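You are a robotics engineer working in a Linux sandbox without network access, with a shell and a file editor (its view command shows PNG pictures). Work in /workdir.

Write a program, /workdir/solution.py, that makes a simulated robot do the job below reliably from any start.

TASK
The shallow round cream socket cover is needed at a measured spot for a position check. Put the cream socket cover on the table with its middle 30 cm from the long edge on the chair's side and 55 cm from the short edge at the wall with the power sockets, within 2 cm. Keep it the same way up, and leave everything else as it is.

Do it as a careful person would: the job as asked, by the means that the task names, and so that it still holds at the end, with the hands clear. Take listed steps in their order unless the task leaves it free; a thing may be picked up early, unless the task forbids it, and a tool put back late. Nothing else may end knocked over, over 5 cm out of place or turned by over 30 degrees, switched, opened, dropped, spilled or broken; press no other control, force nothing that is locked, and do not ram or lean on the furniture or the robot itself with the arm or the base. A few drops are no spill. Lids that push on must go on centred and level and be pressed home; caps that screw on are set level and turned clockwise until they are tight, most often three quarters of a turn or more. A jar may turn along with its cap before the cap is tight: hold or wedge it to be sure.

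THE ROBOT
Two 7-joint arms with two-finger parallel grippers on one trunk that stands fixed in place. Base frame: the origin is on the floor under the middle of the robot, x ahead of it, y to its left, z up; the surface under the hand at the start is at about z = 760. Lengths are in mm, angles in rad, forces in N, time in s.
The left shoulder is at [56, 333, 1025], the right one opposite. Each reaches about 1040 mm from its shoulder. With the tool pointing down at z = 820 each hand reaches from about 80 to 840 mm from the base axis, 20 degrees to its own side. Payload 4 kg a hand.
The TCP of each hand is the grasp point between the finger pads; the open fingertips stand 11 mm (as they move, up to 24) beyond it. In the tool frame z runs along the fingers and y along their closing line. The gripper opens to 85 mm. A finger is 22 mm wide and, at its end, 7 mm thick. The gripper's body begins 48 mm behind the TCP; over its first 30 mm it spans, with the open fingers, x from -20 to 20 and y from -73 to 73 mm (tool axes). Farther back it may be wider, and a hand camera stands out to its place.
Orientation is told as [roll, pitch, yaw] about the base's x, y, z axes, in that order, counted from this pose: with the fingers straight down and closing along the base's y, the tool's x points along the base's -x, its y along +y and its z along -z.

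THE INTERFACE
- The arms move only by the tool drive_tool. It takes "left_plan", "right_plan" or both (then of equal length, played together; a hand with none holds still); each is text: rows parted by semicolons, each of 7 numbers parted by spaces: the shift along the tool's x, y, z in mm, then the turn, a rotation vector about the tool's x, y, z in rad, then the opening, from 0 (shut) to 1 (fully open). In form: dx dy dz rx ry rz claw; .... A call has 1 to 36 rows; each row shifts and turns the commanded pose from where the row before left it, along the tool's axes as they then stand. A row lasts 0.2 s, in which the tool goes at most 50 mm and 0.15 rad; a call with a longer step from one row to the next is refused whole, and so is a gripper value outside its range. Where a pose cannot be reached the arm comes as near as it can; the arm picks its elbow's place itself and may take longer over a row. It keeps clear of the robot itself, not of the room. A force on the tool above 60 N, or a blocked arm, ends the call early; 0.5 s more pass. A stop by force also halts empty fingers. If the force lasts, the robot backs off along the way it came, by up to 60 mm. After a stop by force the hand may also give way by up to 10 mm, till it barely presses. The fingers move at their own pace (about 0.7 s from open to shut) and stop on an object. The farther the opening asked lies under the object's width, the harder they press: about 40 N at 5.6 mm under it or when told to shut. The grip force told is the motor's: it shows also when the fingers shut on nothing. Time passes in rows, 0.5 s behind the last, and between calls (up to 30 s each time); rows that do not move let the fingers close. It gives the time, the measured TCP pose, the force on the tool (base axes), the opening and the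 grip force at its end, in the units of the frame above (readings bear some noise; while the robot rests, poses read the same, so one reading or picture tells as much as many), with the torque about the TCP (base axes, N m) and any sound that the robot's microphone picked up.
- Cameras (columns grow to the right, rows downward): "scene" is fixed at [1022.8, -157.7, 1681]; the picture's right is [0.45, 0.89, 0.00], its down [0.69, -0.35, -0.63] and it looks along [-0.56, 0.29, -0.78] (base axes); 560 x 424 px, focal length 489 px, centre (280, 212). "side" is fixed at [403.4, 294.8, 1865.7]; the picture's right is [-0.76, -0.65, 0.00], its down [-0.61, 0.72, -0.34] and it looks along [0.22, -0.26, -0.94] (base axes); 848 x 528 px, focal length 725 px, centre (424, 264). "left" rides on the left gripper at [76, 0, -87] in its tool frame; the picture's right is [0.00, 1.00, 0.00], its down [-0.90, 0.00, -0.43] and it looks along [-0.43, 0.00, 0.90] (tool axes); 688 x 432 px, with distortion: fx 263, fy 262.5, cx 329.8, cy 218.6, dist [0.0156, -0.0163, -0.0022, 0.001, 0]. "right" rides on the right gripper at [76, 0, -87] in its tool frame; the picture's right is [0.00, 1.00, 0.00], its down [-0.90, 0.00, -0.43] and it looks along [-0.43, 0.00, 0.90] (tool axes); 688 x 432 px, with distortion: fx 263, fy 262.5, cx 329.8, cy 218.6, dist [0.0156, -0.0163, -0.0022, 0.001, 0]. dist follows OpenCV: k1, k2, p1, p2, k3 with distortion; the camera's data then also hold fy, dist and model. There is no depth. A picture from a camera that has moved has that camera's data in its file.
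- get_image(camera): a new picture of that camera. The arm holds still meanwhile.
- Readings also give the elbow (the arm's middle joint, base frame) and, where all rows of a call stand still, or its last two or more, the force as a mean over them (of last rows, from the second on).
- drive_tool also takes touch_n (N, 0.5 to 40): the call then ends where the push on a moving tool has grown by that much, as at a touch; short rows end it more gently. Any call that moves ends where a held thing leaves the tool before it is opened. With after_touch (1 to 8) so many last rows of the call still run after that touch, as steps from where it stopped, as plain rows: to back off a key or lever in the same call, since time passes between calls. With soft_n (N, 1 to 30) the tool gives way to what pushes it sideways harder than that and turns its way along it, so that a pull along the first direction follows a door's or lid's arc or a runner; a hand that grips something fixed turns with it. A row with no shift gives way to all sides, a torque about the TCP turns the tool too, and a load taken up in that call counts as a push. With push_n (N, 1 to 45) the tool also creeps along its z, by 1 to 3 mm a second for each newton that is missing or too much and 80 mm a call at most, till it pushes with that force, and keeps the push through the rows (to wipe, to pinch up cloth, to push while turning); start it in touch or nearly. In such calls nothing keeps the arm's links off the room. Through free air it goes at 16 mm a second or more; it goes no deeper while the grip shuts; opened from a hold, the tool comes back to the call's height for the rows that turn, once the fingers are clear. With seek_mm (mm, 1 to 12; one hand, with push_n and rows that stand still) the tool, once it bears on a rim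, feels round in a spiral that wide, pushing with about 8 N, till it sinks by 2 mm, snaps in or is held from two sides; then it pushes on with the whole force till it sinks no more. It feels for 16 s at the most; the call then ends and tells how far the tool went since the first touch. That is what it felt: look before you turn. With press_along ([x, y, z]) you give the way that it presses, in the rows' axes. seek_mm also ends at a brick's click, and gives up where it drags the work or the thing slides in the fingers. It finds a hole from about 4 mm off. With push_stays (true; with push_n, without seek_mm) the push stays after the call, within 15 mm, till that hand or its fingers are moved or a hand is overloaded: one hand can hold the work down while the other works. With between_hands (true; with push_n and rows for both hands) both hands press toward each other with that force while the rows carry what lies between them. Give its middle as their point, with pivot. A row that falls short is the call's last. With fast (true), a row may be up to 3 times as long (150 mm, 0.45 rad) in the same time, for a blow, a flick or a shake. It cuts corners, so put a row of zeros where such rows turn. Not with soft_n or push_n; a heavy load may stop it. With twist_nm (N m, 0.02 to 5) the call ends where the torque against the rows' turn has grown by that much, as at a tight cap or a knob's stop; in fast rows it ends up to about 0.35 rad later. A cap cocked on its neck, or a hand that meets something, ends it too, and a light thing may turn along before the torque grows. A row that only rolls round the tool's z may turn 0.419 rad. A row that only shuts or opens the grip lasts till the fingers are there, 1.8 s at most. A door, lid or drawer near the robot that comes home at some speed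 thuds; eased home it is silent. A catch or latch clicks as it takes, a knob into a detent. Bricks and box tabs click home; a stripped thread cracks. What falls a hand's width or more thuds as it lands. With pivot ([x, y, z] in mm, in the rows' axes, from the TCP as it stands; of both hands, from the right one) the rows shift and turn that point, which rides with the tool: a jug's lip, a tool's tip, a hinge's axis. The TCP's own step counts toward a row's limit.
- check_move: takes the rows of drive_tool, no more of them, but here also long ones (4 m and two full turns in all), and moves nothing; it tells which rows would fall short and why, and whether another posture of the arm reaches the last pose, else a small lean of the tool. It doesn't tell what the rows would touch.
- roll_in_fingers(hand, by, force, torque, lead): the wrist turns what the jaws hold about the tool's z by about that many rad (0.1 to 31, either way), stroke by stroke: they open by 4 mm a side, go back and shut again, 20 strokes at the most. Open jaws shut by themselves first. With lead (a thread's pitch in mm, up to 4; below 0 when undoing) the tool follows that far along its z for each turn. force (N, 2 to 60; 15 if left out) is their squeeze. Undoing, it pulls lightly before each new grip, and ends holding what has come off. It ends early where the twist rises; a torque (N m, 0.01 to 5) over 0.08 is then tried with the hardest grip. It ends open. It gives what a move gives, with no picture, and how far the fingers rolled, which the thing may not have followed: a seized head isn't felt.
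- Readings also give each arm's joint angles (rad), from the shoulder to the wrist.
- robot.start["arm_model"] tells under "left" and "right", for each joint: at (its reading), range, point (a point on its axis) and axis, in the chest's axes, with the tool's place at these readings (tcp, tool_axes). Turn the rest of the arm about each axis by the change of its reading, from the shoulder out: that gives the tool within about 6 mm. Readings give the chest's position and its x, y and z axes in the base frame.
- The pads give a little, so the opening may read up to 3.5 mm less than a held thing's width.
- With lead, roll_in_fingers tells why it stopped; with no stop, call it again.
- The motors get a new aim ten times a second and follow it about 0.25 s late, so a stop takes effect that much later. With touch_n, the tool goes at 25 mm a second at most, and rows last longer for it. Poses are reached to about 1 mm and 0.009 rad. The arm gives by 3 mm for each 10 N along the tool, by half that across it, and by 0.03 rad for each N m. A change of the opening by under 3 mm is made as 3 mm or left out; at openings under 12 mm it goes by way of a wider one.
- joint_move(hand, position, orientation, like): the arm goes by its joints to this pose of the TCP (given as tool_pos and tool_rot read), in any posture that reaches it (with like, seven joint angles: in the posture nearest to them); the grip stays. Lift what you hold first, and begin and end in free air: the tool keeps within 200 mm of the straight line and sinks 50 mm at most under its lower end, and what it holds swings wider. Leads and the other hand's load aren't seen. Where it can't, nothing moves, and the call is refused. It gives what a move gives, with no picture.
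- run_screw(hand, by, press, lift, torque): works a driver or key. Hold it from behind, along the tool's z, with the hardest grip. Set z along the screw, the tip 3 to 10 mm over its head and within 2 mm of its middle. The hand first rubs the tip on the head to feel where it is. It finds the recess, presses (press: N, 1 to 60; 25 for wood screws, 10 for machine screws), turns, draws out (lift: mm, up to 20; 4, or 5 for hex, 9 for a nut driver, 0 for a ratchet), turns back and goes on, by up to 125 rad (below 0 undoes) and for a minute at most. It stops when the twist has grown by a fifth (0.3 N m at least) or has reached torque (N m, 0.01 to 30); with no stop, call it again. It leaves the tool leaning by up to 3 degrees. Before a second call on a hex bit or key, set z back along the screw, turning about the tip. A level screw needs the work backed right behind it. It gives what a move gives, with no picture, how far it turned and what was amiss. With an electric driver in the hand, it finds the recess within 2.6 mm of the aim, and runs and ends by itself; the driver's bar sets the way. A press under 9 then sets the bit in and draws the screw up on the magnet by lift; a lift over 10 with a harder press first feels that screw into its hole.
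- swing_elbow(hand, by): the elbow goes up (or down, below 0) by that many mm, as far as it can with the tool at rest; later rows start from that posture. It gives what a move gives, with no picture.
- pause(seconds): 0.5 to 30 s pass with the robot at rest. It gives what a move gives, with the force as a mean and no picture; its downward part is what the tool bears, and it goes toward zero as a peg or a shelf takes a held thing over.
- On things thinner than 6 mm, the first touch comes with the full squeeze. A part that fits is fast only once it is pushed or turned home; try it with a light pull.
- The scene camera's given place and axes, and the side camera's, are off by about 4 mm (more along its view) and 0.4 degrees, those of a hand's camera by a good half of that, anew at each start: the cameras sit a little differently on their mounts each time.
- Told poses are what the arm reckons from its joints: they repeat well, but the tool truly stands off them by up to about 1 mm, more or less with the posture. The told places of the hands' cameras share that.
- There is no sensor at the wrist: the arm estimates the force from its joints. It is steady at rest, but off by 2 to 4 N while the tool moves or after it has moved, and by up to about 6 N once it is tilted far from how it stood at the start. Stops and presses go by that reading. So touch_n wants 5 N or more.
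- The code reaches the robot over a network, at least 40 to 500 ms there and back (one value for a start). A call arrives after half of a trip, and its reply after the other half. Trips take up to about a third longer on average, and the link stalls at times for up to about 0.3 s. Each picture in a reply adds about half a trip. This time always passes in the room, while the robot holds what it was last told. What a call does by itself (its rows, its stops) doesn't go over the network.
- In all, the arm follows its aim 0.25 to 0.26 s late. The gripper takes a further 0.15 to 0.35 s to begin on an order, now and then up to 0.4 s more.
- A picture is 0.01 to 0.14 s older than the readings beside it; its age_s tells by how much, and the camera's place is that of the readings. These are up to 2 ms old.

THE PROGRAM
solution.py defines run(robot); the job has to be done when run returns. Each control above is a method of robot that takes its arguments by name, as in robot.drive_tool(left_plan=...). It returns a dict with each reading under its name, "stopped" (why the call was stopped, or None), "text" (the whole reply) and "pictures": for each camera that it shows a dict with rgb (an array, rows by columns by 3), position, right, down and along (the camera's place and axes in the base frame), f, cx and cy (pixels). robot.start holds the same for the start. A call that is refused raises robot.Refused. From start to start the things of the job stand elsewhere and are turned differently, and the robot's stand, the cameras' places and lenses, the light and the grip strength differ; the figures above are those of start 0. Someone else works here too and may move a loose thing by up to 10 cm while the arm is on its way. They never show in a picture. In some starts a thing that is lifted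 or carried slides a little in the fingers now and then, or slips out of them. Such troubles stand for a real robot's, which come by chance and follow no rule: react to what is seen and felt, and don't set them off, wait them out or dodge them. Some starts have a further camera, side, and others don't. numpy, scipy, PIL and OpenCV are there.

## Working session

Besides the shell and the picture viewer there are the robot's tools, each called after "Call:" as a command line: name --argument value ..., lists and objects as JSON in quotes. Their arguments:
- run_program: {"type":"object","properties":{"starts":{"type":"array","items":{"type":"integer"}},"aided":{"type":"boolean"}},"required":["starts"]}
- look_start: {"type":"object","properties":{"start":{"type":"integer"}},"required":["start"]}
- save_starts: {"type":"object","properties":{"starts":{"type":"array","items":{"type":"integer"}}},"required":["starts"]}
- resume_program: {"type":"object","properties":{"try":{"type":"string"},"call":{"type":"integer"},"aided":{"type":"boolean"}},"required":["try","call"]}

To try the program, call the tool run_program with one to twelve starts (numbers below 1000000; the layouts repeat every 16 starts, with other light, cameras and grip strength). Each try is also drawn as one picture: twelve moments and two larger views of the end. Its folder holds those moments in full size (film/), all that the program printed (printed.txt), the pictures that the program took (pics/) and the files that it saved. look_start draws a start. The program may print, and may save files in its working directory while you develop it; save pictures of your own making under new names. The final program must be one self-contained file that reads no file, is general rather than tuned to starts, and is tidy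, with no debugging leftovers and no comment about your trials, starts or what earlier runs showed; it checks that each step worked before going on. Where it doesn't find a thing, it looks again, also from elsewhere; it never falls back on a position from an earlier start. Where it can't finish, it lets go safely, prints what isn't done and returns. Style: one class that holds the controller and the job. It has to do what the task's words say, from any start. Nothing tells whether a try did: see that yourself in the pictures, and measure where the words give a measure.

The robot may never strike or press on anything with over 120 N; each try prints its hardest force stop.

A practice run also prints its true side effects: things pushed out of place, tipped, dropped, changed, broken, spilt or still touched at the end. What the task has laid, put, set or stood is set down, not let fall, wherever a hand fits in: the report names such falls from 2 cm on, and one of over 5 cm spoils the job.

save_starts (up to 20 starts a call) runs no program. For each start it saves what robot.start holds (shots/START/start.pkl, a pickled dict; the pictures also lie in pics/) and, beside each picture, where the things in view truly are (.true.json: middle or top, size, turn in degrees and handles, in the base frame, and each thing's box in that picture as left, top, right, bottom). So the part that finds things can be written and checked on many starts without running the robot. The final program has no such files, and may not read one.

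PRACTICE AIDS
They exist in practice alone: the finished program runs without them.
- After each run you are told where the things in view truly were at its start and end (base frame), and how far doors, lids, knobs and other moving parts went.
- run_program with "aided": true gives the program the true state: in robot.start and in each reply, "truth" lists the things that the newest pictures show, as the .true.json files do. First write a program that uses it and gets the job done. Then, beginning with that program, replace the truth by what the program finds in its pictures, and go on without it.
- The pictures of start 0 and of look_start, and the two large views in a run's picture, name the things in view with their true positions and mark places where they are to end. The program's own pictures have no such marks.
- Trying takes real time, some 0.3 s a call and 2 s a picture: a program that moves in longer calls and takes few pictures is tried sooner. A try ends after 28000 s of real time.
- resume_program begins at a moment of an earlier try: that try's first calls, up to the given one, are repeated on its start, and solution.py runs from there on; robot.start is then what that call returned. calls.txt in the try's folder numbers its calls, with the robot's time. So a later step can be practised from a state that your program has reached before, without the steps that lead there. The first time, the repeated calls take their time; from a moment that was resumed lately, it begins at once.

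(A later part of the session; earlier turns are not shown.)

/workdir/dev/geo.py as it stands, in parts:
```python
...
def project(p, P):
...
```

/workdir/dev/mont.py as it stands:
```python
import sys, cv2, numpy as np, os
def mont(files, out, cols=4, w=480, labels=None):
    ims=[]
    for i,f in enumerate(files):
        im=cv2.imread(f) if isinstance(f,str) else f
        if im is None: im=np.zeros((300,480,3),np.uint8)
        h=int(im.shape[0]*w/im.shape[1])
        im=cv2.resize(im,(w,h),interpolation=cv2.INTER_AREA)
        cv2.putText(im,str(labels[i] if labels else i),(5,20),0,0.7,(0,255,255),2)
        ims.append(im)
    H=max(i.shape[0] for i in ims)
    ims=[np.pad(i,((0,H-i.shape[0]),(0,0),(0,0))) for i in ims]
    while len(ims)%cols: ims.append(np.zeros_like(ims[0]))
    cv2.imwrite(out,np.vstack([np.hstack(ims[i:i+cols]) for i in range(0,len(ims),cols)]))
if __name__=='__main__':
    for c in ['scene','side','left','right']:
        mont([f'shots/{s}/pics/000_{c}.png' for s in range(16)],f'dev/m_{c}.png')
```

Call:
run_program --starts '[0,1,2,3,4,5,6,7]' --aided true

```text
start 0: the program ran to its end; ended at 41 s after 25 calls; force stops 0; side effects: none; picture: runs/005_start0/film.png
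truly, at the start (base frame, mm): 
truly, at the end (base frame, mm): socket cover middle [762.0, 316.0, 775.0], turned 150.0 degrees; oak table top [818.0, 120.0, 760.0], turned 0.0 degrees; lot one bulb carton flap middle [715.0, 245.0, 783.0], turned to 0.0 degrees (shut 0.0, open 170.0); lot two bulb carton flap middle [765.0, 246.0, 783.0], turned to 0.0 degrees (shut 0.0, open 170.0); bulb carton middle [714.0, 204.0, 785.0], turned -1.0 degrees; bulb carton middle [764.0, 204.0, 785.0], turned -2.0 degrees; socket cover middle [648.0, 200.0, 777.0], turned 0.0 degrees; brass lamp holder cap middle [575.0, 218.0, 804.0], turned 35.0 degrees; side light bulb middle [705.0, 143.0, 777.0], turned -79.0 degrees; dashboard bulb middle [724.0, 148.0, 769.0], turned 97.0 degrees; dashboard bulb middle [744.0, 145.0, 769.0], turned -134.0 degrees; dashboard bulb middle [779.0, 144.0, 776.0], turned 156.0 degrees; slim festoon bulb middle [767.0, 149.0, 766.0], turned -2.0 degrees; side light bulb middle [702.0, 144.0, 767.0], turned 96.0 degrees; smoked long festoon bulb middle [728.0, 127.0, 779.0], turned 108.0 degrees; dashboard bulb middle [714.0, 136.0, 770.0], turned -111.0 degrees
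truly, parts that move: black connector turns from -70 (shut) to 70 (open) degrees: -0 at the start, -0 to -0 on the way, -0 at the end; test lamp switch turns from -22 (shut) to 22 (open) degrees: -22 at the start, -22 to -22 on the way, -22 at the end; black connector lead second wire bend turns from -70 (shut) to 70 (open) degrees: -0 at the start, -0 to -0 on the way, -0 at the end; black connector lead first wire bend turns from -70 (shut) to 70 (open) degrees: -0 at the start, -0 to -0 on the way, -0 at the end; blue connector turns from -70 (shut) to 70 (open) degrees: -0 at the start, -0 to -0 on the way, -0 at the end; blue connector lead first wire bend turns from -70 (shut) to 70 (open) degrees: -0 at the start, -0 to -0 on the way, -0 at the end; lot one bulb carton flap turns from 0 (shut) to 170 (open) degrees: 0 at the start, 0 to 0 on the way, 0 at the end; lot two bulb carton flap turns from 0 (shut) to 170 (open) degrees: 0 at the start, 0 to 0 on the way, 0 at the end

start 1: the program ran to its end; ended at 36 s after 25 calls; force stops 0; side effects: none; picture: runs/005_start1/film.png
truly, at the start (base frame, mm): 
truly, at the end (base frame, mm): socket cover middle [743.0, 257.0, 775.0], turned -110.0 degrees; oak table top [918.0, 70.0, 760.0], turned 0.0 degrees; brass lamp holder cap middle [675.0, 168.0, 804.0], turned 35.0 degrees; ceiling canopy middle [645.0, 210.0, 782.0], turned 146.0 degrees; lot one bulb carton flap middle [815.0, 195.0, 783.0], turned to 0.0 degrees (shut 0.0, open 170.0); brass lamp holder middle [675.0, 168.0, 780.0], turned 35.0 degrees; socket cover middle [748.0, 150.0, 777.0], turned 0.0 degrees; brown lamp holder cap middle [672.0, 128.0, 805.0], turned -160.0 degrees; bulb carton middle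 [814.0, 154.0, 785.0], turned -1.0 degrees; lot two bulb carton flap middle [865.0, 196.0, 783.0], turned to 0.0 degrees (shut 0.0, open 170.0); bell lamp holder cap middle [623.0, 133.0, 804.0], turned 50.0 degrees; brown lamp holder middle [672.0, 128.0, 780.0], turned -160.0 degrees; domed lamp holder cap middle [668.0, 91.0, 806.0], turned 12.0 degrees; bulb carton middle [864.0, 154.0, 785.0], turned -2.0 degrees; bell lamp holder middle [623.0, 133.0, 780.0], turned 50.0 degrees; domed lamp holder middle [668.0, 91.0, 781.0], turned 12.0 degrees
truly, parts that move: black connector turns from -70 (shut) to 70 (open) degrees: -0 at the start, -0 to -0 on the way, -0 at the end; black connector lead second wire bend turns from -70 (shut) to 70 (open) degrees: -0 at the start, -0 to -0 on the way, -0 at the end; black connector lead first wire bend turns from -70 (shut) to 70 (open) degrees: -0 at the start, -0 to -0 on the way, -0 at the end; blue connector turns from -70 (shut) to 70 (open) degrees: -0 at the start, -0 to -0 on the way, -0 at the end; lot one bulb carton flap turns from 0 (shut) to 170 (open) degrees: 0 at the start, 0 to 0 on the way, 0 at the end; lot two bulb carton flap turns from 0 (shut) to 170 (open) degrees: 0 at the start, 0 to 0 on the way, 0 at the end

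start 2: the program ran to its end; ended at 36 s after 25 calls; force stops 0; side effects: none; picture: runs/005_start2/film.png
truly, at the start (base frame, mm): 
truly, at the end (base frame, mm): socket cover middle [793.0, 232.0, 775.0], turned -47.0 degrees; oak table top [918.0, 20.0, 760.0], turned 0.0 degrees; ceiling canopy middle [645.0, 160.0, 782.0], turned 146.0 degrees; brass lamp holder cap middle [675.0, 118.0, 804.0], turned 35.0 degrees; lot one bulb carton flap middle [815.0, 145.0, 783.0], turned to 0.0 degrees (shut 0.0, open 170.0); brass lamp holder middle [675.0, 118.0, 780.0], turned 35.0 degrees; socket cover middle [748.0, 100.0, 777.0], turned 0.0 degrees; lot two bulb carton flap middle [865.0, 146.0, 783.0], turned to 0.0 degrees (shut 0.0, open 170.0); brown lamp holder cap middle [672.0, 78.0, 805.0], turned -160.0 degrees; bulb carton middle [814.0, 104.0, 785.0], turned -1.0 degrees; bell lamp holder cap middle [623.0, 83.0, 804.0], turned 50.0 degrees; brown lamp holder middle [672.0, 78.0, 780.0], turned -160.0 degrees; bulb carton middle [864.0, 104.0, 785.0], turned -2.0 degrees; bell lamp holder middle [623.0, 83.0, 780.0], turned 50.0 degrees; domed lamp holder cap middle [668.0, 41.0, 806.0], turned 12.0 degrees; black connector middle [632.0, -252.0, 817.0], turned to -0.0 degrees (shut -70.0, open 70.0)
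truly, parts that move: black connector turns from -70 (shut) to 70 (open) degrees: -0 at the start, -0 to -0 on the way, -0 at the end; black connector lead second wire bend turns from -70 (shut) to 70 (open) degrees: -0 at the start, -0 to -0 on the way, -0 at the end; test lamp switch turns from -22 (shut) to 22 (open) degrees: -22 at the start, -22 to -22 on the way, -22 at the end; black connector lead first wire bend turns from -70 (shut) to 70 (open) degrees: -0 at the start, -0 to -0 on the way, -0 at the end; blue connector turns from -70 (shut) to 70 (open) degrees: -0 at the start, -0 to -0 on the way, -0 at the end; blue connector lead first wire bend turns from -70 (shut) to 70 (open) degrees: -0 at the start, -0 to -0 on the way, -0 at the end; lot one bulb carton flap turns from 0 (shut) to 170 (open) degrees: 0 at the start, 0 to 0 on the way, 0 at the end; lot two bulb carton flap turns from 0 (shut) to 170 (open) degrees: 0 at the start, 0 to 0 on the way, 0 at the end

start 3: the program ran to its end; ended at 35 s after 25 calls; force stops 0; side effects: none; picture: runs/005_start3/film.png
truly, at the start (base frame, mm): 
truly, at the end (base frame, mm): socket cover middle [817.0, 268.0, 775.0], turned 69.0 degrees; oak table top [868.0, 70.0, 760.0], turned 0.0 degrees; lot one bulb carton flap middle [765.0, 195.0, 783.0], turned to 0.0 degrees (shut 0.0, open 170.0); lot two bulb carton flap middle [815.0, 196.0, 783.0], turned to 0.0 degrees (shut 0.0, open 170.0); bulb carton middle [764.0, 154.0, 785.0], turned -1.0 degrees; brass lamp holder cap middle [625.0, 168.0, 804.0], turned 35.0 degrees; socket cover middle [698.0, 150.0, 777.0], turned 0.0 degrees; ceiling canopy middle [595.0, 210.0, 782.0], turned 146.0 degrees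; bulb carton middle [814.0, 154.0, 785.0], turned -2.0 degrees; brass lamp holder middle [625.0, 168.0, 780.0], turned 35.0 degrees; brown lamp holder cap middle [622.0, 128.0, 805.0], turned -160.0 degrees; brown lamp holder middle [622.0, 128.0, 780.0], turned -160.0 degrees; side light bulb middle [755.0, 93.0, 777.0], turned -79.0 degrees; dashboard bulb middle [774.0, 98.0, 769.0], turned 97.0 degrees; bell lamp holder cap middle [573.0, 133.0, 804.0], turned 50.0 degrees; domed lamp holder cap middle [618.0, 91.0, 806.0], turned 12.0 degrees
truly, parts that move: black connector turns from -70 (shut) to 70 (open) degrees: -0 at the start, -0 to -0 on the way, -0 at the end; black connector lead second wire bend turns from -70 (shut) to 70 (open) degrees: -0 at the start, -0 to -0 on the way, -0 at the end; black connector lead first wire bend turns from -70 (shut) to 70 (open) degrees: -0 at the start, -0 to -0 on the way, -0 at the end; blue connector turns from -70 (shut) to 70 (open) degrees: -0 at the start, -0 to -0 on the way, -0 at the end; lot one bulb carton flap turns from 0 (shut) to 170 (open) degrees: 0 at the start, 0 to 0 on the way, 0 at the end; lot two bulb carton flap turns from 0 (shut) to 170 (open) degrees: 0 at the start, 0 to 0 on the way, 0 at the end

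start 4: the program ran to its end; ended at 40 s after 25 calls; force stops 0; side effects: none; picture: runs/005_start4/film.png
truly, at the start (base frame, mm): 
truly, at the end (base frame, mm): socket cover middle [796.0, 262.0, 775.0], turned -79.0 degrees; oak table top [918.0, 70.0, 760.0], turned 0.0 degrees; brass lamp holder cap middle [675.0, 168.0, 804.0], turned 35.0 degrees; ceiling canopy middle [645.0, 210.0, 782.0], turned 146.0 degrees; lot one bulb carton flap middle [815.0, 195.0, 783.0], turned to 0.0 degrees (shut 0.0, open 170.0); brass lamp holder middle [675.0, 168.0, 780.0], turned 35.0 degrees; socket cover middle [748.0, 150.0, 777.0], turned 0.0 degrees; brown lamp holder cap middle [672.0, 128.0, 805.0], turned -160.0 degrees; bulb carton middle [814.0, 154.0, 785.0], turned -1.0 degrees; lot two bulb carton flap middle [865.0, 196.0, 783.0], turned to 0.0 degrees (shut 0.0, open 170.0); bell lamp holder cap middle [623.0, 133.0, 804.0], turned 50.0 degrees; brown lamp holder middle [672.0, 128.0, 780.0], turned -160.0 degrees; domed lamp holder cap middle [668.0, 91.0, 806.0], turned 12.0 degrees; bulb carton middle [864.0, 154.0, 785.0], turned -2.0 degrees; bell lamp holder middle [623.0, 133.0, 780.0], turned 50.0 degrees; domed lamp holder middle [668.0, 91.0, 781.0], turned 12.0 degrees
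truly, parts that move: black connector turns from -70 (shut) to 70 (open) degrees: -0 at the start, -0 to -0 on the way, -0 at the end; black connector lead second wire bend turns from -70 (shut) to 70 (open) degrees: -0 at the start, -0 to -0 on the way, -0 at the end; black connector lead first wire bend turns from -70 (shut) to 70 (open) degrees: -0 at the start, -0 to -0 on the way, -0 at the end; blue connector turns from -70 (shut) to 70 (open) degrees: -0 at the start, -0 to -0 on the way, -0 at the end; lot one bulb carton flap turns from 0 (shut) to 170 (open) degrees: 0 at the start, 0 to 0 on the way, 0 at the end; lot two bulb carton flap turns from 0 (shut) to 170 (open) degrees: 0 at the start, 0 to 0 on the way, 0 at the end

start 5: the program ran to its end; ended at 40 s after 25 calls; force stops 0; side effects: none; picture: runs/005_start5/film.png
truly, at the start (base frame, mm): 
truly, at the end (base frame, mm): socket cover middle [644.0, 239.0, 775.0], turned 95.0 degrees; oak table top [818.0, 70.0, 760.0], turned 0.0 degrees; lot one bulb carton flap middle [715.0, 195.0, 783.0], turned to 0.0 degrees (shut 0.0, open 170.0); lot two bulb carton flap middle [765.0, 196.0, 783.0], turned to 0.0 degrees (shut 0.0, open 170.0); bulb carton middle [714.0, 154.0, 785.0], turned -1.0 degrees; bulb carton middle [764.0, 154.0, 785.0], turned -2.0 degrees; socket cover middle [648.0, 150.0, 777.0], turned 0.0 degrees; brass lamp holder cap middle [575.0, 168.0, 804.0], turned 35.0 degrees; brass lamp holder middle [575.0, 168.0, 780.0], turned 35.0 degrees; ceiling canopy middle [545.0, 210.0, 782.0], turned 146.0 degrees; side light bulb middle [705.0, 93.0, 777.0], turned -79.0 degrees; dashboard bulb middle [779.0, 94.0, 776.0], turned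 156.0 degrees; dashboard bulb middle [744.0, 95.0, 769.0], turned -134.0 degrees; brown lamp holder cap middle [572.0, 128.0, 805.0], turned -160.0 degrees; dashboard bulb middle [714.0, 86.0, 770.0], turned -111.0 degrees; dashboard bulb middle [794.0, 85.0, 778.0], turned 37.0 degrees
truly, parts that move: black connector turns from -70 (shut) to 70 (open) degrees: -0 at the start, -0 to -0 on the way, -0 at the end; black connector lead second wire bend turns from -70 (shut) to 70 (open) degrees: -0 at the start, -0 to -0 on the way, -0 at the end; black connector lead first wire bend turns from -70 (shut) to 70 (open) degrees: -0 at the start, -0 to -0 on the way, -0 at the end; blue connector turns from -70 (shut) to 70 (open) degrees: -0 at the start, -0 to -0 on the way, -0 at the end; test lamp switch turns from -22 (shut) to 22 (open) degrees: -22 at the start, -22 to -22 on the way, -22 at the end; blue connector lead first wire bend turns from -70 (shut) to 70 (open) degrees: -0 at the start, -0 to -0 on the way, -0 at the end; lot one bulb carton flap turns from 0 (shut) to 170 (open) degrees: 0 at the start, 0 to 0 on the way, 0 at the end; lot two bulb carton flap turns from 0 (shut) to 170 (open) degrees: 0 at the start, 0 to 0 on the way, 0 at the end

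start 6: the program ran to its end; ended at 37 s after 25 calls; force stops 0; side effects: none; picture: runs/005_start6/film.png
truly, at the start (base frame, mm): 
truly, at the end (base frame, mm): socket cover middle [844.0, 353.0, 775.0], turned -162.0 degrees; oak table top [918.0, 120.0, 760.0], turned 0.0 degrees; brass lamp holder cap middle [675.0, 218.0, 804.0], turned 35.0 degrees; ceiling canopy middle [645.0, 260.0, 782.0], turned 146.0 degrees; lot one bulb carton flap middle [815.0, 245.0, 783.0], turned to 0.0 degrees (shut 0.0, open 170.0); brass lamp holder middle [675.0, 218.0, 780.0], turned 35.0 degrees; brown lamp holder cap middle [672.0, 178.0, 805.0], turned -160.0 degrees; socket cover middle [748.0, 200.0, 777.0], turned 0.0 degrees; bulb carton middle [814.0, 204.0, 785.0], turned -1.0 degrees; brown lamp holder middle [672.0, 178.0, 780.0], turned -160.0 degrees; bell lamp holder cap middle [623.0, 183.0, 804.0], turned 50.0 degrees; domed lamp holder cap middle [668.0, 141.0, 806.0], turned 12.0 degrees; lot two bulb carton flap middle [865.0, 246.0, 783.0], turned to 0.0 degrees (shut 0.0, open 170.0); bell lamp holder middle [623.0, 183.0, 780.0], turned 50.0 degrees; bulb carton middle [864.0, 204.0, 785.0], turned -2.0 degrees; domed lamp holder middle [668.0, 141.0, 781.0], turned 12.0 degrees
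truly, parts that move: black connector turns from -70 (shut) to 70 (open) degrees: -0 at the start, -0 to -0 on the way, -0 at the end; black connector lead second wire bend turns from -70 (shut) to 70 (open) degrees: -0 at the start, -0 to -0 on the way, -0 at the end; black connector lead first wire bend turns from -70 (shut) to 70 (open) degrees: -0 at the start, -0 to -0 on the way, -0 at the end; blue connector turns from -70 (shut) to 70 (open) degrees: -0 at the start, -0 to -0 on the way, -0 at the end; lot one bulb carton flap turns from 0 (shut) to 170 (open) degrees: 0 at the start, 0 to 0 on the way, 0 at the end; lot two bulb carton flap turns from 0 (shut) to 170 (open) degrees: 0 at the start, 0 to 0 on the way, 0 at the end

start 7: the program ran to its end; ended at 45 s after 25 calls; force stops 0; side effects: none; picture: runs/005_start7/film.png
truly, at the start (base frame, mm): 
truly, at the end (base frame, mm): socket cover middle [685.0, 259.0, 775.0], turned -69.0 degrees; oak table top [818.0, 70.0, 760.0], turned 0.0 degrees; lot one bulb carton flap middle [715.0, 195.0, 783.0], turned to 0.0 degrees (shut 0.0, open 170.0); lot two bulb carton flap middle [765.0, 196.0, 783.0], turned to 0.0 degrees (shut 0.0, open 170.0); bulb carton middle [714.0, 154.0, 785.0], turned -1.0 degrees; bulb carton middle [764.0, 154.0, 785.0], turned -2.0 degrees; socket cover middle [648.0, 150.0, 777.0], turned 0.0 degrees; brass lamp holder cap middle [575.0, 168.0, 804.0], turned 35.0 degrees; brass lamp holder middle [575.0, 168.0, 780.0], turned 35.0 degrees; ceiling canopy middle [545.0, 210.0, 782.0], turned 146.0 degrees; side light bulb middle [705.0, 93.0, 777.0], turned -79.0 degrees; dashboard bulb middle [779.0, 94.0, 776.0], turned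 156.0 degrees; dashboard bulb middle [744.0, 95.0, 769.0], turned -134.0 degrees; side light bulb middle [702.0, 94.0, 767.0], turned 96.0 degrees; brown lamp holder cap middle [572.0, 128.0, 805.0], turned -160.0 degrees; dashboard bulb middle [714.0, 86.0, 770.0], turned -111.0 degrees
truly, parts that move: black connector turns from -70 (shut) to 70 (open) degrees: -0 at the start, -0 to -0 on the way, -0 at the end; black connector lead second wire bend turns from -70 (shut) to 70 (open) degrees: -0 at the start, -0 to -0 on the way, -0 at the end; black connector lead first wire bend turns from -70 (shut) to 70 (open) degrees: -0 at the start, -0 to -0 on the way, -0 at the end; blue connector turns from -70 (shut) to 70 (open) degrees: -0 at the start, -0 to -0 on the way, -0 at the end; test lamp switch turns from -22 (shut) to 22 (open) degrees: -22 at the start, -22 to -22 on the way, -22 at the end; blue connector lead first wire bend turns from -70 (shut) to 70 (open) degrees: -0 at the start, -0 to -0 on the way, -0 at the end; lot one bulb carton flap turns from 0 (shut) to 170 (open) degrees: 0 at the start, 0 to 0 on the way, 0 at the end; lot two bulb carton flap turns from 0 (shut) to 170 (open) degrees: 0 at the start, 0 to 0 on the way, 0 at the end
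```

Call:
run_program --starts '[8,9,10,11,12,13,14,15]' --aided true

```text
start 8: the program ran to its end; ended at 38 s after 25 calls; force stops 0; side effects: none; picture: runs/006_start8/film.png
truly, at the start (base frame, mm): 
truly, at the end (base frame, mm): socket cover middle [715.0, 289.0, 775.0], turned -93.0 degrees; oak table top [818.0, 70.0, 760.0], turned 0.0 degrees; lot one bulb carton flap middle [715.0, 195.0, 783.0], turned to 0.0 degrees (shut 0.0, open 170.0); lot two bulb carton flap middle [765.0, 196.0, 783.0], turned to 0.0 degrees (shut 0.0, open 170.0); bulb carton middle [714.0, 154.0, 785.0], turned -1.0 degrees; bulb carton middle [764.0, 154.0, 785.0], turned -2.0 degrees; socket cover middle [648.0, 150.0, 777.0], turned 0.0 degrees; brass lamp holder cap middle [575.0, 168.0, 804.0], turned 35.0 degrees; brass lamp holder middle [575.0, 168.0, 780.0], turned 35.0 degrees; ceiling canopy middle [545.0, 210.0, 782.0], turned 146.0 degrees; side light bulb middle [705.0, 93.0, 777.0], turned -79.0 degrees; dashboard bulb middle [779.0, 94.0, 776.0], turned 156.0 degrees; dashboard bulb middle [744.0, 95.0, 769.0], turned -134.0 degrees; brown lamp holder cap middle [572.0, 128.0, 805.0], turned -160.0 degrees; dashboard bulb middle [714.0, 86.0, 770.0], turned -111.0 degrees; dashboard bulb middle [794.0, 85.0, 778.0], turned 37.0 degrees
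truly, parts that move: black connector turns from -70 (shut) to 70 (open) degrees: -0 at the start, -0 to -0 on the way, -0 at the end; black connector lead second wire bend turns from -70 (shut) to 70 (open) degrees: -0 at the start, -0 to -0 on the way, -0 at the end; black connector lead first wire bend turns from -70 (shut) to 70 (open) degrees: -0 at the start, -0 to -0 on the way, -0 at the end; blue connector turns from -70 (shut) to 70 (open) degrees: -0 at the start, -0 to -0 on the way, -0 at the end; test lamp switch turns from -22 (shut) to 22 (open) degrees: -22 at the start, -22 to -22 on the way, -22 at the end; blue connector lead first wire bend turns from -70 (shut) to 70 (open) degrees: -0 at the start, -0 to -0 on the way, -0 at the end; lot one bulb carton flap turns from 0 (shut) to 170 (open) degrees: 0 at the start, 0 to 0 on the way, 0 at the end; lot two bulb carton flap turns from 0 (shut) to 170 (open) degrees: 0 at the start, 0 to 0 on the way, 0 at the end

start 9: the program ran to its end; ended at 41 s after 25 calls; force stops 0; side effects: none; picture: runs/006_start9/film.png
truly, at the start (base frame, mm): 
truly, at the end (base frame, mm): socket cover middle [665.0, 246.0, 775.0], turned 9.0 degrees; oak table top [918.0, 20.0, 760.0], turned 0.0 degrees; ceiling canopy middle [645.0, 160.0, 782.0], turned 146.0 degrees; brass lamp holder cap middle [675.0, 118.0, 804.0], turned 35.0 degrees; lot one bulb carton flap middle [815.0, 145.0, 783.0], turned to 0.0 degrees (shut 0.0, open 170.0); brass lamp holder middle [675.0, 118.0, 780.0], turned 35.0 degrees; socket cover middle [748.0, 100.0, 777.0], turned 0.0 degrees; lot two bulb carton flap middle [865.0, 146.0, 783.0], turned to 0.0 degrees (shut 0.0, open 170.0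); brown lamp holder cap middle [672.0, 78.0, 805.0], turned -160.0 degrees; bulb carton middle [814.0, 104.0, 785.0], turned -1.0 degrees; bell lamp holder cap middle [623.0, 83.0, 804.0], turned 50.0 degrees; brown lamp holder middle [672.0, 78.0, 780.0], turned -160.0 degrees; bulb carton middle [864.0, 104.0, 785.0], turned -2.0 degrees; bell lamp holder middle [623.0, 83.0, 780.0], turned 50.0 degrees; domed lamp holder cap middle [668.0, 41.0, 806.0], turned 12.0 degrees; black connector middle [632.0, -252.0, 817.0], turned to -0.0 degrees (shut -70.0, open 70.0)
truly, parts that move: black connector turns from -70 (shut) to 70 (open) degrees: -0 at the start, -0 to -0 on the way, -0 at the end; black connector lead second wire bend turns from -70 (shut) to 70 (open) degrees: -0 at the start, -0 to -0 on the way, -0 at the end; test lamp switch turns from -22 (shut) to 22 (open) degrees: -22 at the start, -22 to -22 on the way, -22 at the end; black connector lead first wire bend turns from -70 (shut) to 70 (open) degrees: -0 at the start, -0 to -0 on the way, -0 at the end; blue connector turns from -70 (shut) to 70 (open) degrees: -0 at the start, -0 to -0 on the way, -0 at the end; blue connector lead first wire bend turns from -70 (shut) to 70 (open) degrees: -0 at the start, -0 to -0 on the way, -0 at the end; lot one bulb carton flap turns from 0 (shut) to 170 (open) degrees: 0 at the start, 0 to 0 on the way, 0 at the end; lot two bulb carton flap turns from 0 (shut) to 170 (open) degrees: 0 at the start, 0 to 0 on the way, 0 at the end

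start 10: the program ran to its end; ended at 34 s after 25 calls; force stops 0; side effects: none; picture: runs/006_start10/film.png
truly, at the start (base frame, mm): 
truly, at the end (base frame, mm): socket cover middle [846.0, 251.0, 775.0], turned -35.0 degrees; oak table top [918.0, 70.0, 760.0], turned 0.0 degrees; brass lamp holder cap middle [675.0, 168.0, 804.0], turned 35.0 degrees; ceiling canopy middle [645.0, 210.0, 782.0], turned 146.0 degrees; lot one bulb carton flap middle [815.0, 195.0, 783.0], turned to 0.0 degrees (shut 0.0, open 170.0); brass lamp holder middle [675.0, 168.0, 780.0], turned 35.0 degrees; socket cover middle [748.0, 150.0, 777.0], turned 0.0 degrees; brown lamp holder cap middle [672.0, 128.0, 805.0], turned -160.0 degrees; bulb carton middle [814.0, 154.0, 785.0], turned -1.0 degrees; lot two bulb carton flap middle [865.0, 196.0, 783.0], turned to 0.0 degrees (shut 0.0, open 170.0); bell lamp holder cap middle [623.0, 133.0, 804.0], turned 50.0 degrees; brown lamp holder middle [672.0, 128.0, 780.0], turned -160.0 degrees; domed lamp holder cap middle [668.0, 91.0, 806.0], turned 12.0 degrees; bulb carton middle [864.0, 154.0, 785.0], turned -2.0 degrees; bell lamp holder middle [623.0, 133.0, 780.0], turned 50.0 degrees; domed lamp holder middle [668.0, 91.0, 781.0], turned 12.0 degrees
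truly, parts that move: black connector turns from -70 (shut) to 70 (open) degrees: -0 at the start, -0 to -0 on the way, -0 at the end; black connector lead second wire bend turns from -70 (shut) to 70 (open) degrees: -0 at the start, -0 to -0 on the way, -0 at the end; black connector lead first wire bend turns from -70 (shut) to 70 (open) degrees: -0 at the start, -0 to -0 on the way, -0 at the end; blue connector turns from -70 (shut) to 70 (open) degrees: -0 at the start, -0 to -0 on the way, -0 at the end; lot one bulb carton flap turns from 0 (shut) to 170 (open) degrees: 0 at the start, 0 to 0 on the way, 0 at the end; lot two bulb carton flap turns from 0 (shut) to 170 (open) degrees: 0 at the start, 0 to 0 on the way, 0 at the end

start 11: the program ran to its end; ended at 41 s after 25 calls; force stops 0; side effects: none; picture: runs/006_start11/film.png
truly, at the start (base frame, mm): 
truly, at the end (base frame, mm): socket cover middle [659.0, 246.0, 775.0], turned 27.0 degrees; oak table top [818.0, 70.0, 760.0], turned 0.0 degrees; lot one bulb carton flap middle [715.0, 195.0, 783.0], turned to 0.0 degrees (shut 0.0, open 170.0); lot two bulb carton flap middle [765.0, 196.0, 783.0], turned to 0.0 degrees (shut 0.0, open 170.0); bulb carton middle [714.0, 154.0, 785.0], turned -1.0 degrees; bulb carton middle [764.0, 154.0, 785.0], turned -2.0 degrees; socket cover middle [648.0, 150.0, 777.0], turned 0.0 degrees; brass lamp holder cap middle [575.0, 168.0, 804.0], turned 35.0 degrees; brass lamp holder middle [575.0, 168.0, 780.0], turned 35.0 degrees; ceiling canopy middle [545.0, 210.0, 782.0], turned 146.0 degrees; side light bulb middle [705.0, 93.0, 777.0], turned -79.0 degrees; dashboard bulb middle [724.0, 98.0, 769.0], turned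 97.0 degrees; dashboard bulb middle [744.0, 95.0, 769.0], turned -134.0 degrees; dashboard bulb middle [779.0, 94.0, 776.0], turned 156.0 degrees; slim festoon bulb middle [767.0, 99.0, 766.0], turned -2.0 degrees; side light bulb middle [702.0, 94.0, 767.0], turned 96.0 degrees
truly, parts that move: black connector turns from -70 (shut) to 70 (open) degrees: -0 at the start, -0 to -0 on the way, -0 at the end; black connector lead second wire bend turns from -70 (shut) to 70 (open) degrees: -0 at the start, -0 to -0 on the way, -0 at the end; black connector lead first wire bend turns from -70 (shut) to 70 (open) degrees: -0 at the start, -0 to -0 on the way, -0 at the end; blue connector turns from -70 (shut) to 70 (open) degrees: -0 at the start, -0 to -0 on the way, -0 at the end; test lamp switch turns from -22 (shut) to 22 (open) degrees: -22 at the start, -22 to -22 on the way, -22 at the end; blue connector lead first wire bend turns from -70 (shut) to 70 (open) degrees: -0 at the start, -0 to -0 on the way, -0 at the end; lot one bulb carton flap turns from 0 (shut) to 170 (open) degrees: 0 at the start, 0 to 0 on the way, 0 at the end; lot two bulb carton flap turns from 0 (shut) to 170 (open) degrees: 0 at the start, 0 to 0 on the way, 0 at the end

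start 12: the program ran to its end; ended at 36 s after 25 calls; force stops 0; side effects: none; picture: runs/006_start12/film.png
truly, at the start (base frame, mm): 
truly, at the end (base frame, mm): socket cover middle [833.0, 252.0, 775.0], turned 141.0 degrees; oak table top [918.0, 70.0, 760.0], turned 0.0 degrees; brass lamp holder cap middle [675.0, 168.0, 804.0], turned 35.0 degrees; ceiling canopy middle [645.0, 210.0, 782.0], turned 146.0 degrees; lot one bulb carton flap middle [815.0, 195.0, 783.0], turned to 0.0 degrees (shut 0.0, open 170.0); brass lamp holder middle [675.0, 168.0, 780.0], turned 35.0 degrees; socket cover middle [748.0, 150.0, 777.0], turned 0.0 degrees; brown lamp holder cap middle [672.0, 128.0, 805.0], turned -160.0 degrees; bulb carton middle [814.0, 154.0, 785.0], turned -1.0 degrees; lot two bulb carton flap middle [865.0, 196.0, 783.0], turned to 0.0 degrees (shut 0.0, open 170.0); bell lamp holder cap middle [623.0, 133.0, 804.0], turned 50.0 degrees; brown lamp holder middle [672.0, 128.0, 780.0], turned -160.0 degrees; domed lamp holder cap middle [668.0, 91.0, 806.0], turned 12.0 degrees; bulb carton middle [864.0, 154.0, 785.0], turned -2.0 degrees; bell lamp holder middle [623.0, 133.0, 780.0], turned 50.0 degrees; domed lamp holder middle [668.0, 91.0, 781.0], turned 12.0 degrees
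truly, parts that move: black connector turns from -70 (shut) to 70 (open) degrees: -0 at the start, -0 to -0 on the way, -0 at the end; black connector lead second wire bend turns from -70 (shut) to 70 (open) degrees: -0 at the start, -0 to -0 on the way, -0 at the end; black connector lead first wire bend turns from -70 (shut) to 70 (open) degrees: -0 at the start, -0 to -0 on the way, -0 at the end; blue connector turns from -70 (shut) to 70 (open) degrees: -0 at the start, -0 to -0 on the way, -0 at the end; lot one bulb carton flap turns from 0 (shut) to 170 (open) degrees: 0 at the start, 0 to 0 on the way, 0 at the end; lot two bulb carton flap turns from 0 (shut) to 170 (open) degrees: 0 at the start, 0 to 0 on the way, 0 at the end

start 13: the program ran to its end; ended at 37 s after 25 calls; force stops 0; side effects: none; picture: runs/006_start13/film.png
truly, at the start (base frame, mm): socket cover middle [634.0, 262.0, 775.0], turned 109.0 degrees; oak table top [818.0, 70.0, 760.0], turned 0.0 degrees; ceiling canopy middle [545.0, 210.0, 782.0], turned 146.0 degrees; brass lamp holder cap middle [575.0, 168.0, 804.0], turned 35.0 degrees; bell lamp holder cap middle [523.0, 133.0, 804.0], turned 50.0 degrees; brass lamp holder middle [575.0, 168.0, 780.0], turned 35.0 degrees; brown lamp holder cap middle [572.0, 128.0, 805.0], turned -160.0 degrees; bell lamp holder middle [523.0, 133.0, 780.0], turned 50.0 degrees; brown lamp holder middle [572.0, 128.0, 780.0], turned -160.0 degrees; domed lamp holder cap middle [568.0, 91.0, 806.0], turned 12.0 degrees; blue connector middle [547.0, -107.0, 836.0], turned to -0.0 degrees (shut -70.0, open 70.0); black connector lead second wire bend middle [539.0, -155.0, 824.0], turned to -0.0 degrees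 (shut -70.0, open 70.0); black connector lead first wire bend middle [543.0, -122.0, 826.0], turned to -0.0 degrees (shut -70.0, open 70.0); socket cover middle [648.0, 150.0, 777.0], turned 0.0 degrees; black connector middle [532.0, -202.0, 817.0], turned to -0.0 degrees (shut -70.0, open 70.0); domed lamp holder middle [568.0, 91.0, 781.0], turned 12.0 degrees
truly, at the end (base frame, mm): socket cover middle [634.0, 262.0, 775.0], turned 109.0 degrees; oak table top [818.0, 70.0, 760.0], turned 0.0 degrees; lot one bulb carton flap middle [715.0, 195.0, 783.0], turned to 0.0 degrees (shut 0.0, open 170.0); lot two bulb carton flap middle [765.0, 196.0, 783.0], turned to 0.0 degrees (shut 0.0, open 170.0); bulb carton middle [714.0, 154.0, 785.0], turned -1.0 degrees; bulb carton middle [764.0, 154.0, 785.0], turned -2.0 degrees; socket cover middle [648.0, 150.0, 777.0], turned 0.0 degrees; brass lamp holder cap middle [575.0, 168.0, 804.0], turned 35.0 degrees; brass lamp holder middle [575.0, 168.0, 780.0], turned 35.0 degrees; ceiling canopy middle [545.0, 210.0, 782.0], turned 146.0 degrees; side light bulb middle [705.0, 93.0, 777.0], turned -79.0 degrees; dashboard bulb middle [724.0, 98.0, 769.0], turned 97.0 degrees; dashboard bulb middle [779.0, 94.0, 776.0], turned 156.0 degrees; dashboard bulb middle [744.0, 95.0, 769.0], turned -134.0 degrees; slim festoon bulb middle [767.0, 99.0, 766.0], turned -2.0 degrees; side light bulb middle [702.0, 94.0, 767.0], turned 96.0 degrees
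truly, parts that move: blue connector turns from -70 (shut) to 70 (open) degrees: -0 at the start, -0 to -0 on the way, -0 at the end; black connector lead second wire bend turns from -70 (shut) to 70 (open) degrees: -0 at the start, -0 to -0 on the way, -0 at the end; black connector lead first wire bend turns from -70 (shut) to 70 (open) degrees: -0 at the start, -0 to -0 on the way, -0 at the end; black connector turns from -70 (shut) to 70 (open) degrees: -0 at the start, -0 to -0 on the way, -0 at the end; test lamp switch turns from -22 (shut) to 22 (open) degrees: -22 at the start, -22 to -22 on the way, -22 at the end; blue connector lead first wire bend turns from -70 (shut) to 70 (open) degrees: -0 at the start, -0 to -0 on the way, -0 at the end; lot one bulb carton flap turns from 0 (shut) to 170 (open) degrees: 0 at the start, 0 to 0 on the way, 0 at the end; lot two bulb carton flap turns from 0 (shut) to 170 (open) degrees: 0 at the start, 0 to 0 on the way, 0 at the end

start 14: the program ran to its end; ended at 35 s after 25 calls; force stops 0; side effects: none; picture: runs/006_start14/film.png
truly, at the start (base frame, mm): socket cover middle [733.0, 204.0, 775.0], turned -177.0 degrees; oak table top [868.0, 20.0, 760.0], turned 0.0 degrees; ceiling canopy middle [595.0, 160.0, 782.0], turned 146.0 degrees; brass lamp holder cap middle [625.0, 118.0, 804.0], turned 35.0 degrees; bell lamp holder cap middle [573.0, 83.0, 804.0], turned 50.0 degrees; black connector lead second wire bend middle [589.0, -205.0, 824.0], turned to -0.0 degrees (shut -70.0, open 70.0); black connector middle [582.0, -252.0, 817.0], turned to -0.0 degrees (shut -70.0, open 70.0); blue connector middle [597.0, -157.0, 836.0], turned to -0.0 degrees (shut -70.0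, open 70.0); black connector lead first wire bend middle [593.0, -172.0, 826.0], turned to -0.0 degrees (shut -70.0, open 70.0); brass lamp holder middle [625.0, 118.0, 780.0], turned 35.0 degrees; brown lamp holder cap middle [622.0, 78.0, 805.0], turned -160.0 degrees; bell lamp holder middle [573.0, 83.0, 780.0], turned 50.0 degrees; blue connector lead first wire bend middle [610.0, -126.0, 828.0], turned to -0.0 degrees (shut -70.0, open 70.0); brown lamp holder middle [622.0, 78.0, 780.0], turned -160.0 degrees; sleeve lamp holder middle [560.0, -141.0, 793.0], turned 88.0 degrees; domed lamp holder cap middle [618.0, 41.0, 806.0], turned 12.0 degrees
truly, at the end (base frame, mm): socket cover middle [733.0, 204.0, 775.0], turned -177.0 degrees; oak table top [868.0, 20.0, 760.0], turned 0.0 degrees; lot one bulb carton flap middle [765.0, 145.0, 783.0], turned to 0.0 degrees (shut 0.0, open 170.0); lot two bulb carton flap middle [815.0, 146.0, 783.0], turned to 0.0 degrees (shut 0.0, open 170.0); ceiling canopy middle [595.0, 160.0, 782.0], turned 146.0 degrees; brass lamp holder cap middle [625.0, 118.0, 804.0], turned 35.0 degrees; bulb carton middle [764.0, 104.0, 785.0], turned -1.0 degrees; socket cover middle [698.0, 100.0, 777.0], turned 0.0 degrees; brass lamp holder middle [625.0, 118.0, 780.0], turned 35.0 degrees; bulb carton middle [814.0, 104.0, 785.0], turned -2.0 degrees; brown lamp holder cap middle [622.0, 78.0, 805.0], turned -160.0 degrees; black connector middle [582.0, -252.0, 817.0], turned to -0.0 degrees (shut -70.0, open 70.0); brown lamp holder middle [622.0, 78.0, 780.0], turned -160.0 degrees; bell lamp holder cap middle [573.0, 83.0, 804.0], turned 50.0 degrees; black connector lead second wire bend middle [589.0, -205.0, 824.0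], turned to -0.0 degrees (shut -70.0, open 70.0); side light bulb middle [755.0, 43.0, 777.0], turned -79.0 degrees
truly, parts that move: black connector lead second wire bend turns from -70 (shut) to 70 (open) degrees: -0 at the start, -0 to -0 on the way, -0 at the end; black connector turns from -70 (shut) to 70 (open) degrees: -0 at the start, -0 to -0 on the way, -0 at the end; blue connector turns from -70 (shut) to 70 (open) degrees: -0 at the start, -0 to -0 on the way, -0 at the end; black connector lead first wire bend turns from -70 (shut) to 70 (open) degrees: -0 at the start, -0 to -0 on the way, -0 at the end; blue connector lead first wire bend turns from -70 (shut) to 70 (open) degrees: -0 at the start, -0 to -0 on the way, -0 at the end; test lamp switch turns from -22 (shut) to 22 (open) degrees: -22 at the start, -22 to -22 on the way, -22 at the end; lot one bulb carton flap turns from 0 (shut) to 170 (open) degrees: 0 at the start, 0 to 0 on the way, 0 at the end; lot two bulb carton flap turns from 0 (shut) to 170 (open) degrees: 0 at the start, 0 to 0 on the way, 0 at the end

start 15: the program ran to its end; ended at 44 s after 25 calls; force stops 0; side effects: none; picture: runs/006_start15/film.png
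truly, at the start (base frame, mm): 
truly, at the end (base frame, mm): socket cover middle [688.0, 298.0, 775.0], turned 62.0 degrees; oak table top [818.0, 120.0, 760.0], turned 0.0 degrees; lot one bulb carton flap middle [715.0, 245.0, 783.0], turned to 0.0 degrees (shut 0.0, open 170.0); lot two bulb carton flap middle [765.0, 246.0, 783.0], turned to 0.0 degrees (shut 0.0, open 170.0); bulb carton middle [714.0, 204.0, 785.0], turned -1.0 degrees; bulb carton middle [764.0, 204.0, 785.0], turned -2.0 degrees; socket cover middle [648.0, 200.0, 777.0], turned 0.0 degrees; brass lamp holder cap middle [575.0, 218.0, 804.0], turned 35.0 degrees; side light bulb middle [705.0, 143.0, 777.0], turned -79.0 degrees; dashboard bulb middle [724.0, 148.0, 769.0], turned 97.0 degrees; dashboard bulb middle [744.0, 145.0, 769.0], turned -134.0 degrees; dashboard bulb middle [779.0, 144.0, 776.0], turned 156.0 degrees; slim festoon bulb middle [767.0, 149.0, 766.0], turned -2.0 degrees; side light bulb middle [702.0, 144.0, 767.0], turned 96.0 degrees; smoked long festoon bulb middle [728.0, 127.0, 779.0], turned 108.0 degrees; dashboard bulb middle [714.0, 136.0, 770.0], turned -111.0 degrees
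truly, parts that move: black connector turns from -70 (shut) to 70 (open) degrees: -0 at the start, -0 to -0 on the way, -0 at the end; test lamp switch turns from -22 (shut) to 22 (open) degrees: -22 at the start, -22 to -22 on the way, -22 at the end; black connector lead second wire bend turns from -70 (shut) to 70 (open) degrees: -0 at the start, -0 to -0 on the way, -0 at the end; black connector lead first wire bend turns from -70 (shut) to 70 (open) degrees: -0 at the start, -0 to -0 on the way, -0 at the end; blue connector turns from -70 (shut) to 70 (open) degrees: -0 at the start, -0 to -0 on the way, -0 at the end; blue connector lead first wire bend turns from -70 (shut) to 70 (open) degrees: -0 at the start, -0 to -0 on the way, -0 at the end; lot one bulb carton flap turns from 0 (shut) to 170 (open) degrees: 0 at the start, 0 to 0 on the way, 0 at the end; lot two bulb carton flap turns from 0 (shut) to 170 (open) degrees: 0 at the start, 0 to 0 on the way, 0 at the end
```

```bash
cd /workdir/dev; cat > data.py <<'E'
import pickle, numpy as np
T={0:(762,316,818,120),1:(743,257,918,70),2:(793,232,918,20),3:(817,268,868,70),4:(796,262,918,70),5:(644,239,818,70),6:(844,353,918,120),7:(685,259,818,70),8:(715,289,818,70),9:(665,246,918,20),10:(846,251,918,70),11:(659,246,818,70),12:(833,252,918,70),13:(634,262,818,70),14:(733,204,868,20),15:(688,298,818,120)}
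def cover(s): return np.array(T[s%16][:2],float)
def corner(s): return np.array([T[s%16][2]-458,T[s%16][3]-850],float)
def survey(s):
    log=pickle.load(open(f'/workdir/runs/{"005" if s<8 else "006"}_start{s}/log.pkl','rb'))
    return {l[4]:l[1] for l in log}
E
python3 -c "
from geo import *; from data import *
from mont import mont
mont([survey(s)['L5']['rgb'][...,::-1] for s in range(16)],'o.png',cols=4,w=490)
for s in range(16):
    S=survey(s); p=S['L5']; c=cover(s); e,w=corner(s)
    def col(P,p=p):
        u,v=project(p,P); return cv2.getRectSubPix(p['rgb'],(3,3),(u-.5,v-.5)).mean((0,1)).round().astype(int)
    print(s,'cover',col([*c+(8,8),782]),col([*c+(0,26.5),780]),'wood',col([e+300,w+1200,760]),'dark',col([e+430,w+1200,760]),'cartonside',col([e+360,w+977,785],S['L3']),col([e+400,w+1000,760],S['L3']),'wall',col([e+100,w-10,800],S['R1']),col([e+100,w+30,760],S['R1']))
"
```

```text
0 cover [231 215 186] [223 202 176] wood [65 60 53] dark [193 145 103] cartonside [149 127 128] [176 129  88] wall [150 146 138] [144 106  61]
1 cover [161 142 120] [182 154 137] wood [195 143  91] dark [168 124  86] cartonside [141 119 118] [142  96  61] wall [168 156 145] [156 109  62]
2 cover [158 142 108] [182 167 144] wood [173 131  77] dark [155 119  83] cartonside [104  92  85] [110  75  45] wall [119 112  97] [113  80  41]
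3 cover [183 170 147] [192 163 139] wood [214 162 108] dark [185 142 105] cartonside [143 126 129] [148 105  73] wall [152 146 142] [138 100  60]
4 cover [160 144 115] [175 152 129] wood [182 135  81] dark [156 114  76] cartonside [100  81  74] [126  86  53] wall [165 153 132] [160 113  60]
5 cover [177 174 158] [158 152 149] wood [39 34 28] dark [156 123  93] cartonside [131 119 125] [154 116  82] wall [141 134 126] [122  87  49]
6 cover [151 142 121] [198 183 153] wood [192 147  92] dark [165 124  82] cartonside [147 131 128] [153 112  72] wall [159 153 137] [152 108  59]
7 cover [143 127 106] [163 141 130] wood [33 26 18] dark [142 102  72] cartonside [89 72 70] [151 104  68] wall [146 138 123] [133  95  52]
8 cover [157 144 118] [163 142 122] wood [35 28 20] dark [151 112  78] cartonside [94 79 77] [141  99  63] wall [148 144 132] [143 102  56]
9 cover [175 155 125] [180 162 157] wood [190 139  89] dark [172 128  93] cartonside [142 120 124] [147  99  62] wall [144 131 121] [138  94  52]
10 cover [156 139 109] [151 133 120] wood [169 125  77] dark [148 108  74] cartonside [83 68 65] [122 110  95] wall [111 103  90] [105  71  37]
11 cover [148 131  94] [166 150 130] wood [33 26 15] dark [146 104  65] cartonside [85 70 64] [132  89  50] wall [143 129 108] [134  89  42]
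12 cover [157 147 131] [159 143 129] wood [170 130  86] dark [149 114  85] cartonside [91 78 73] [103  73  50] wall [135 126 120] [126  87  50]
13 cover [199 183 149] [195 182 162] wood [50 41 30] dark [189 140  94] cartonside [143 124 119] [152 106  65] wall [152 158 149] [136 105  62]
14 cover [175 150 124] [198 169 146] wood [203 142  82] dark [187 137  96] cartonside [128 103  97] [143  92  53] wall [148 139 129] [142 100  57]
15 cover [220 199 161] [231 208 177] wood [56 49 40] dark [172 121  81] cartonside [133 112 106] [154 106  67] wall [140 130 110] [132  91  46]
```

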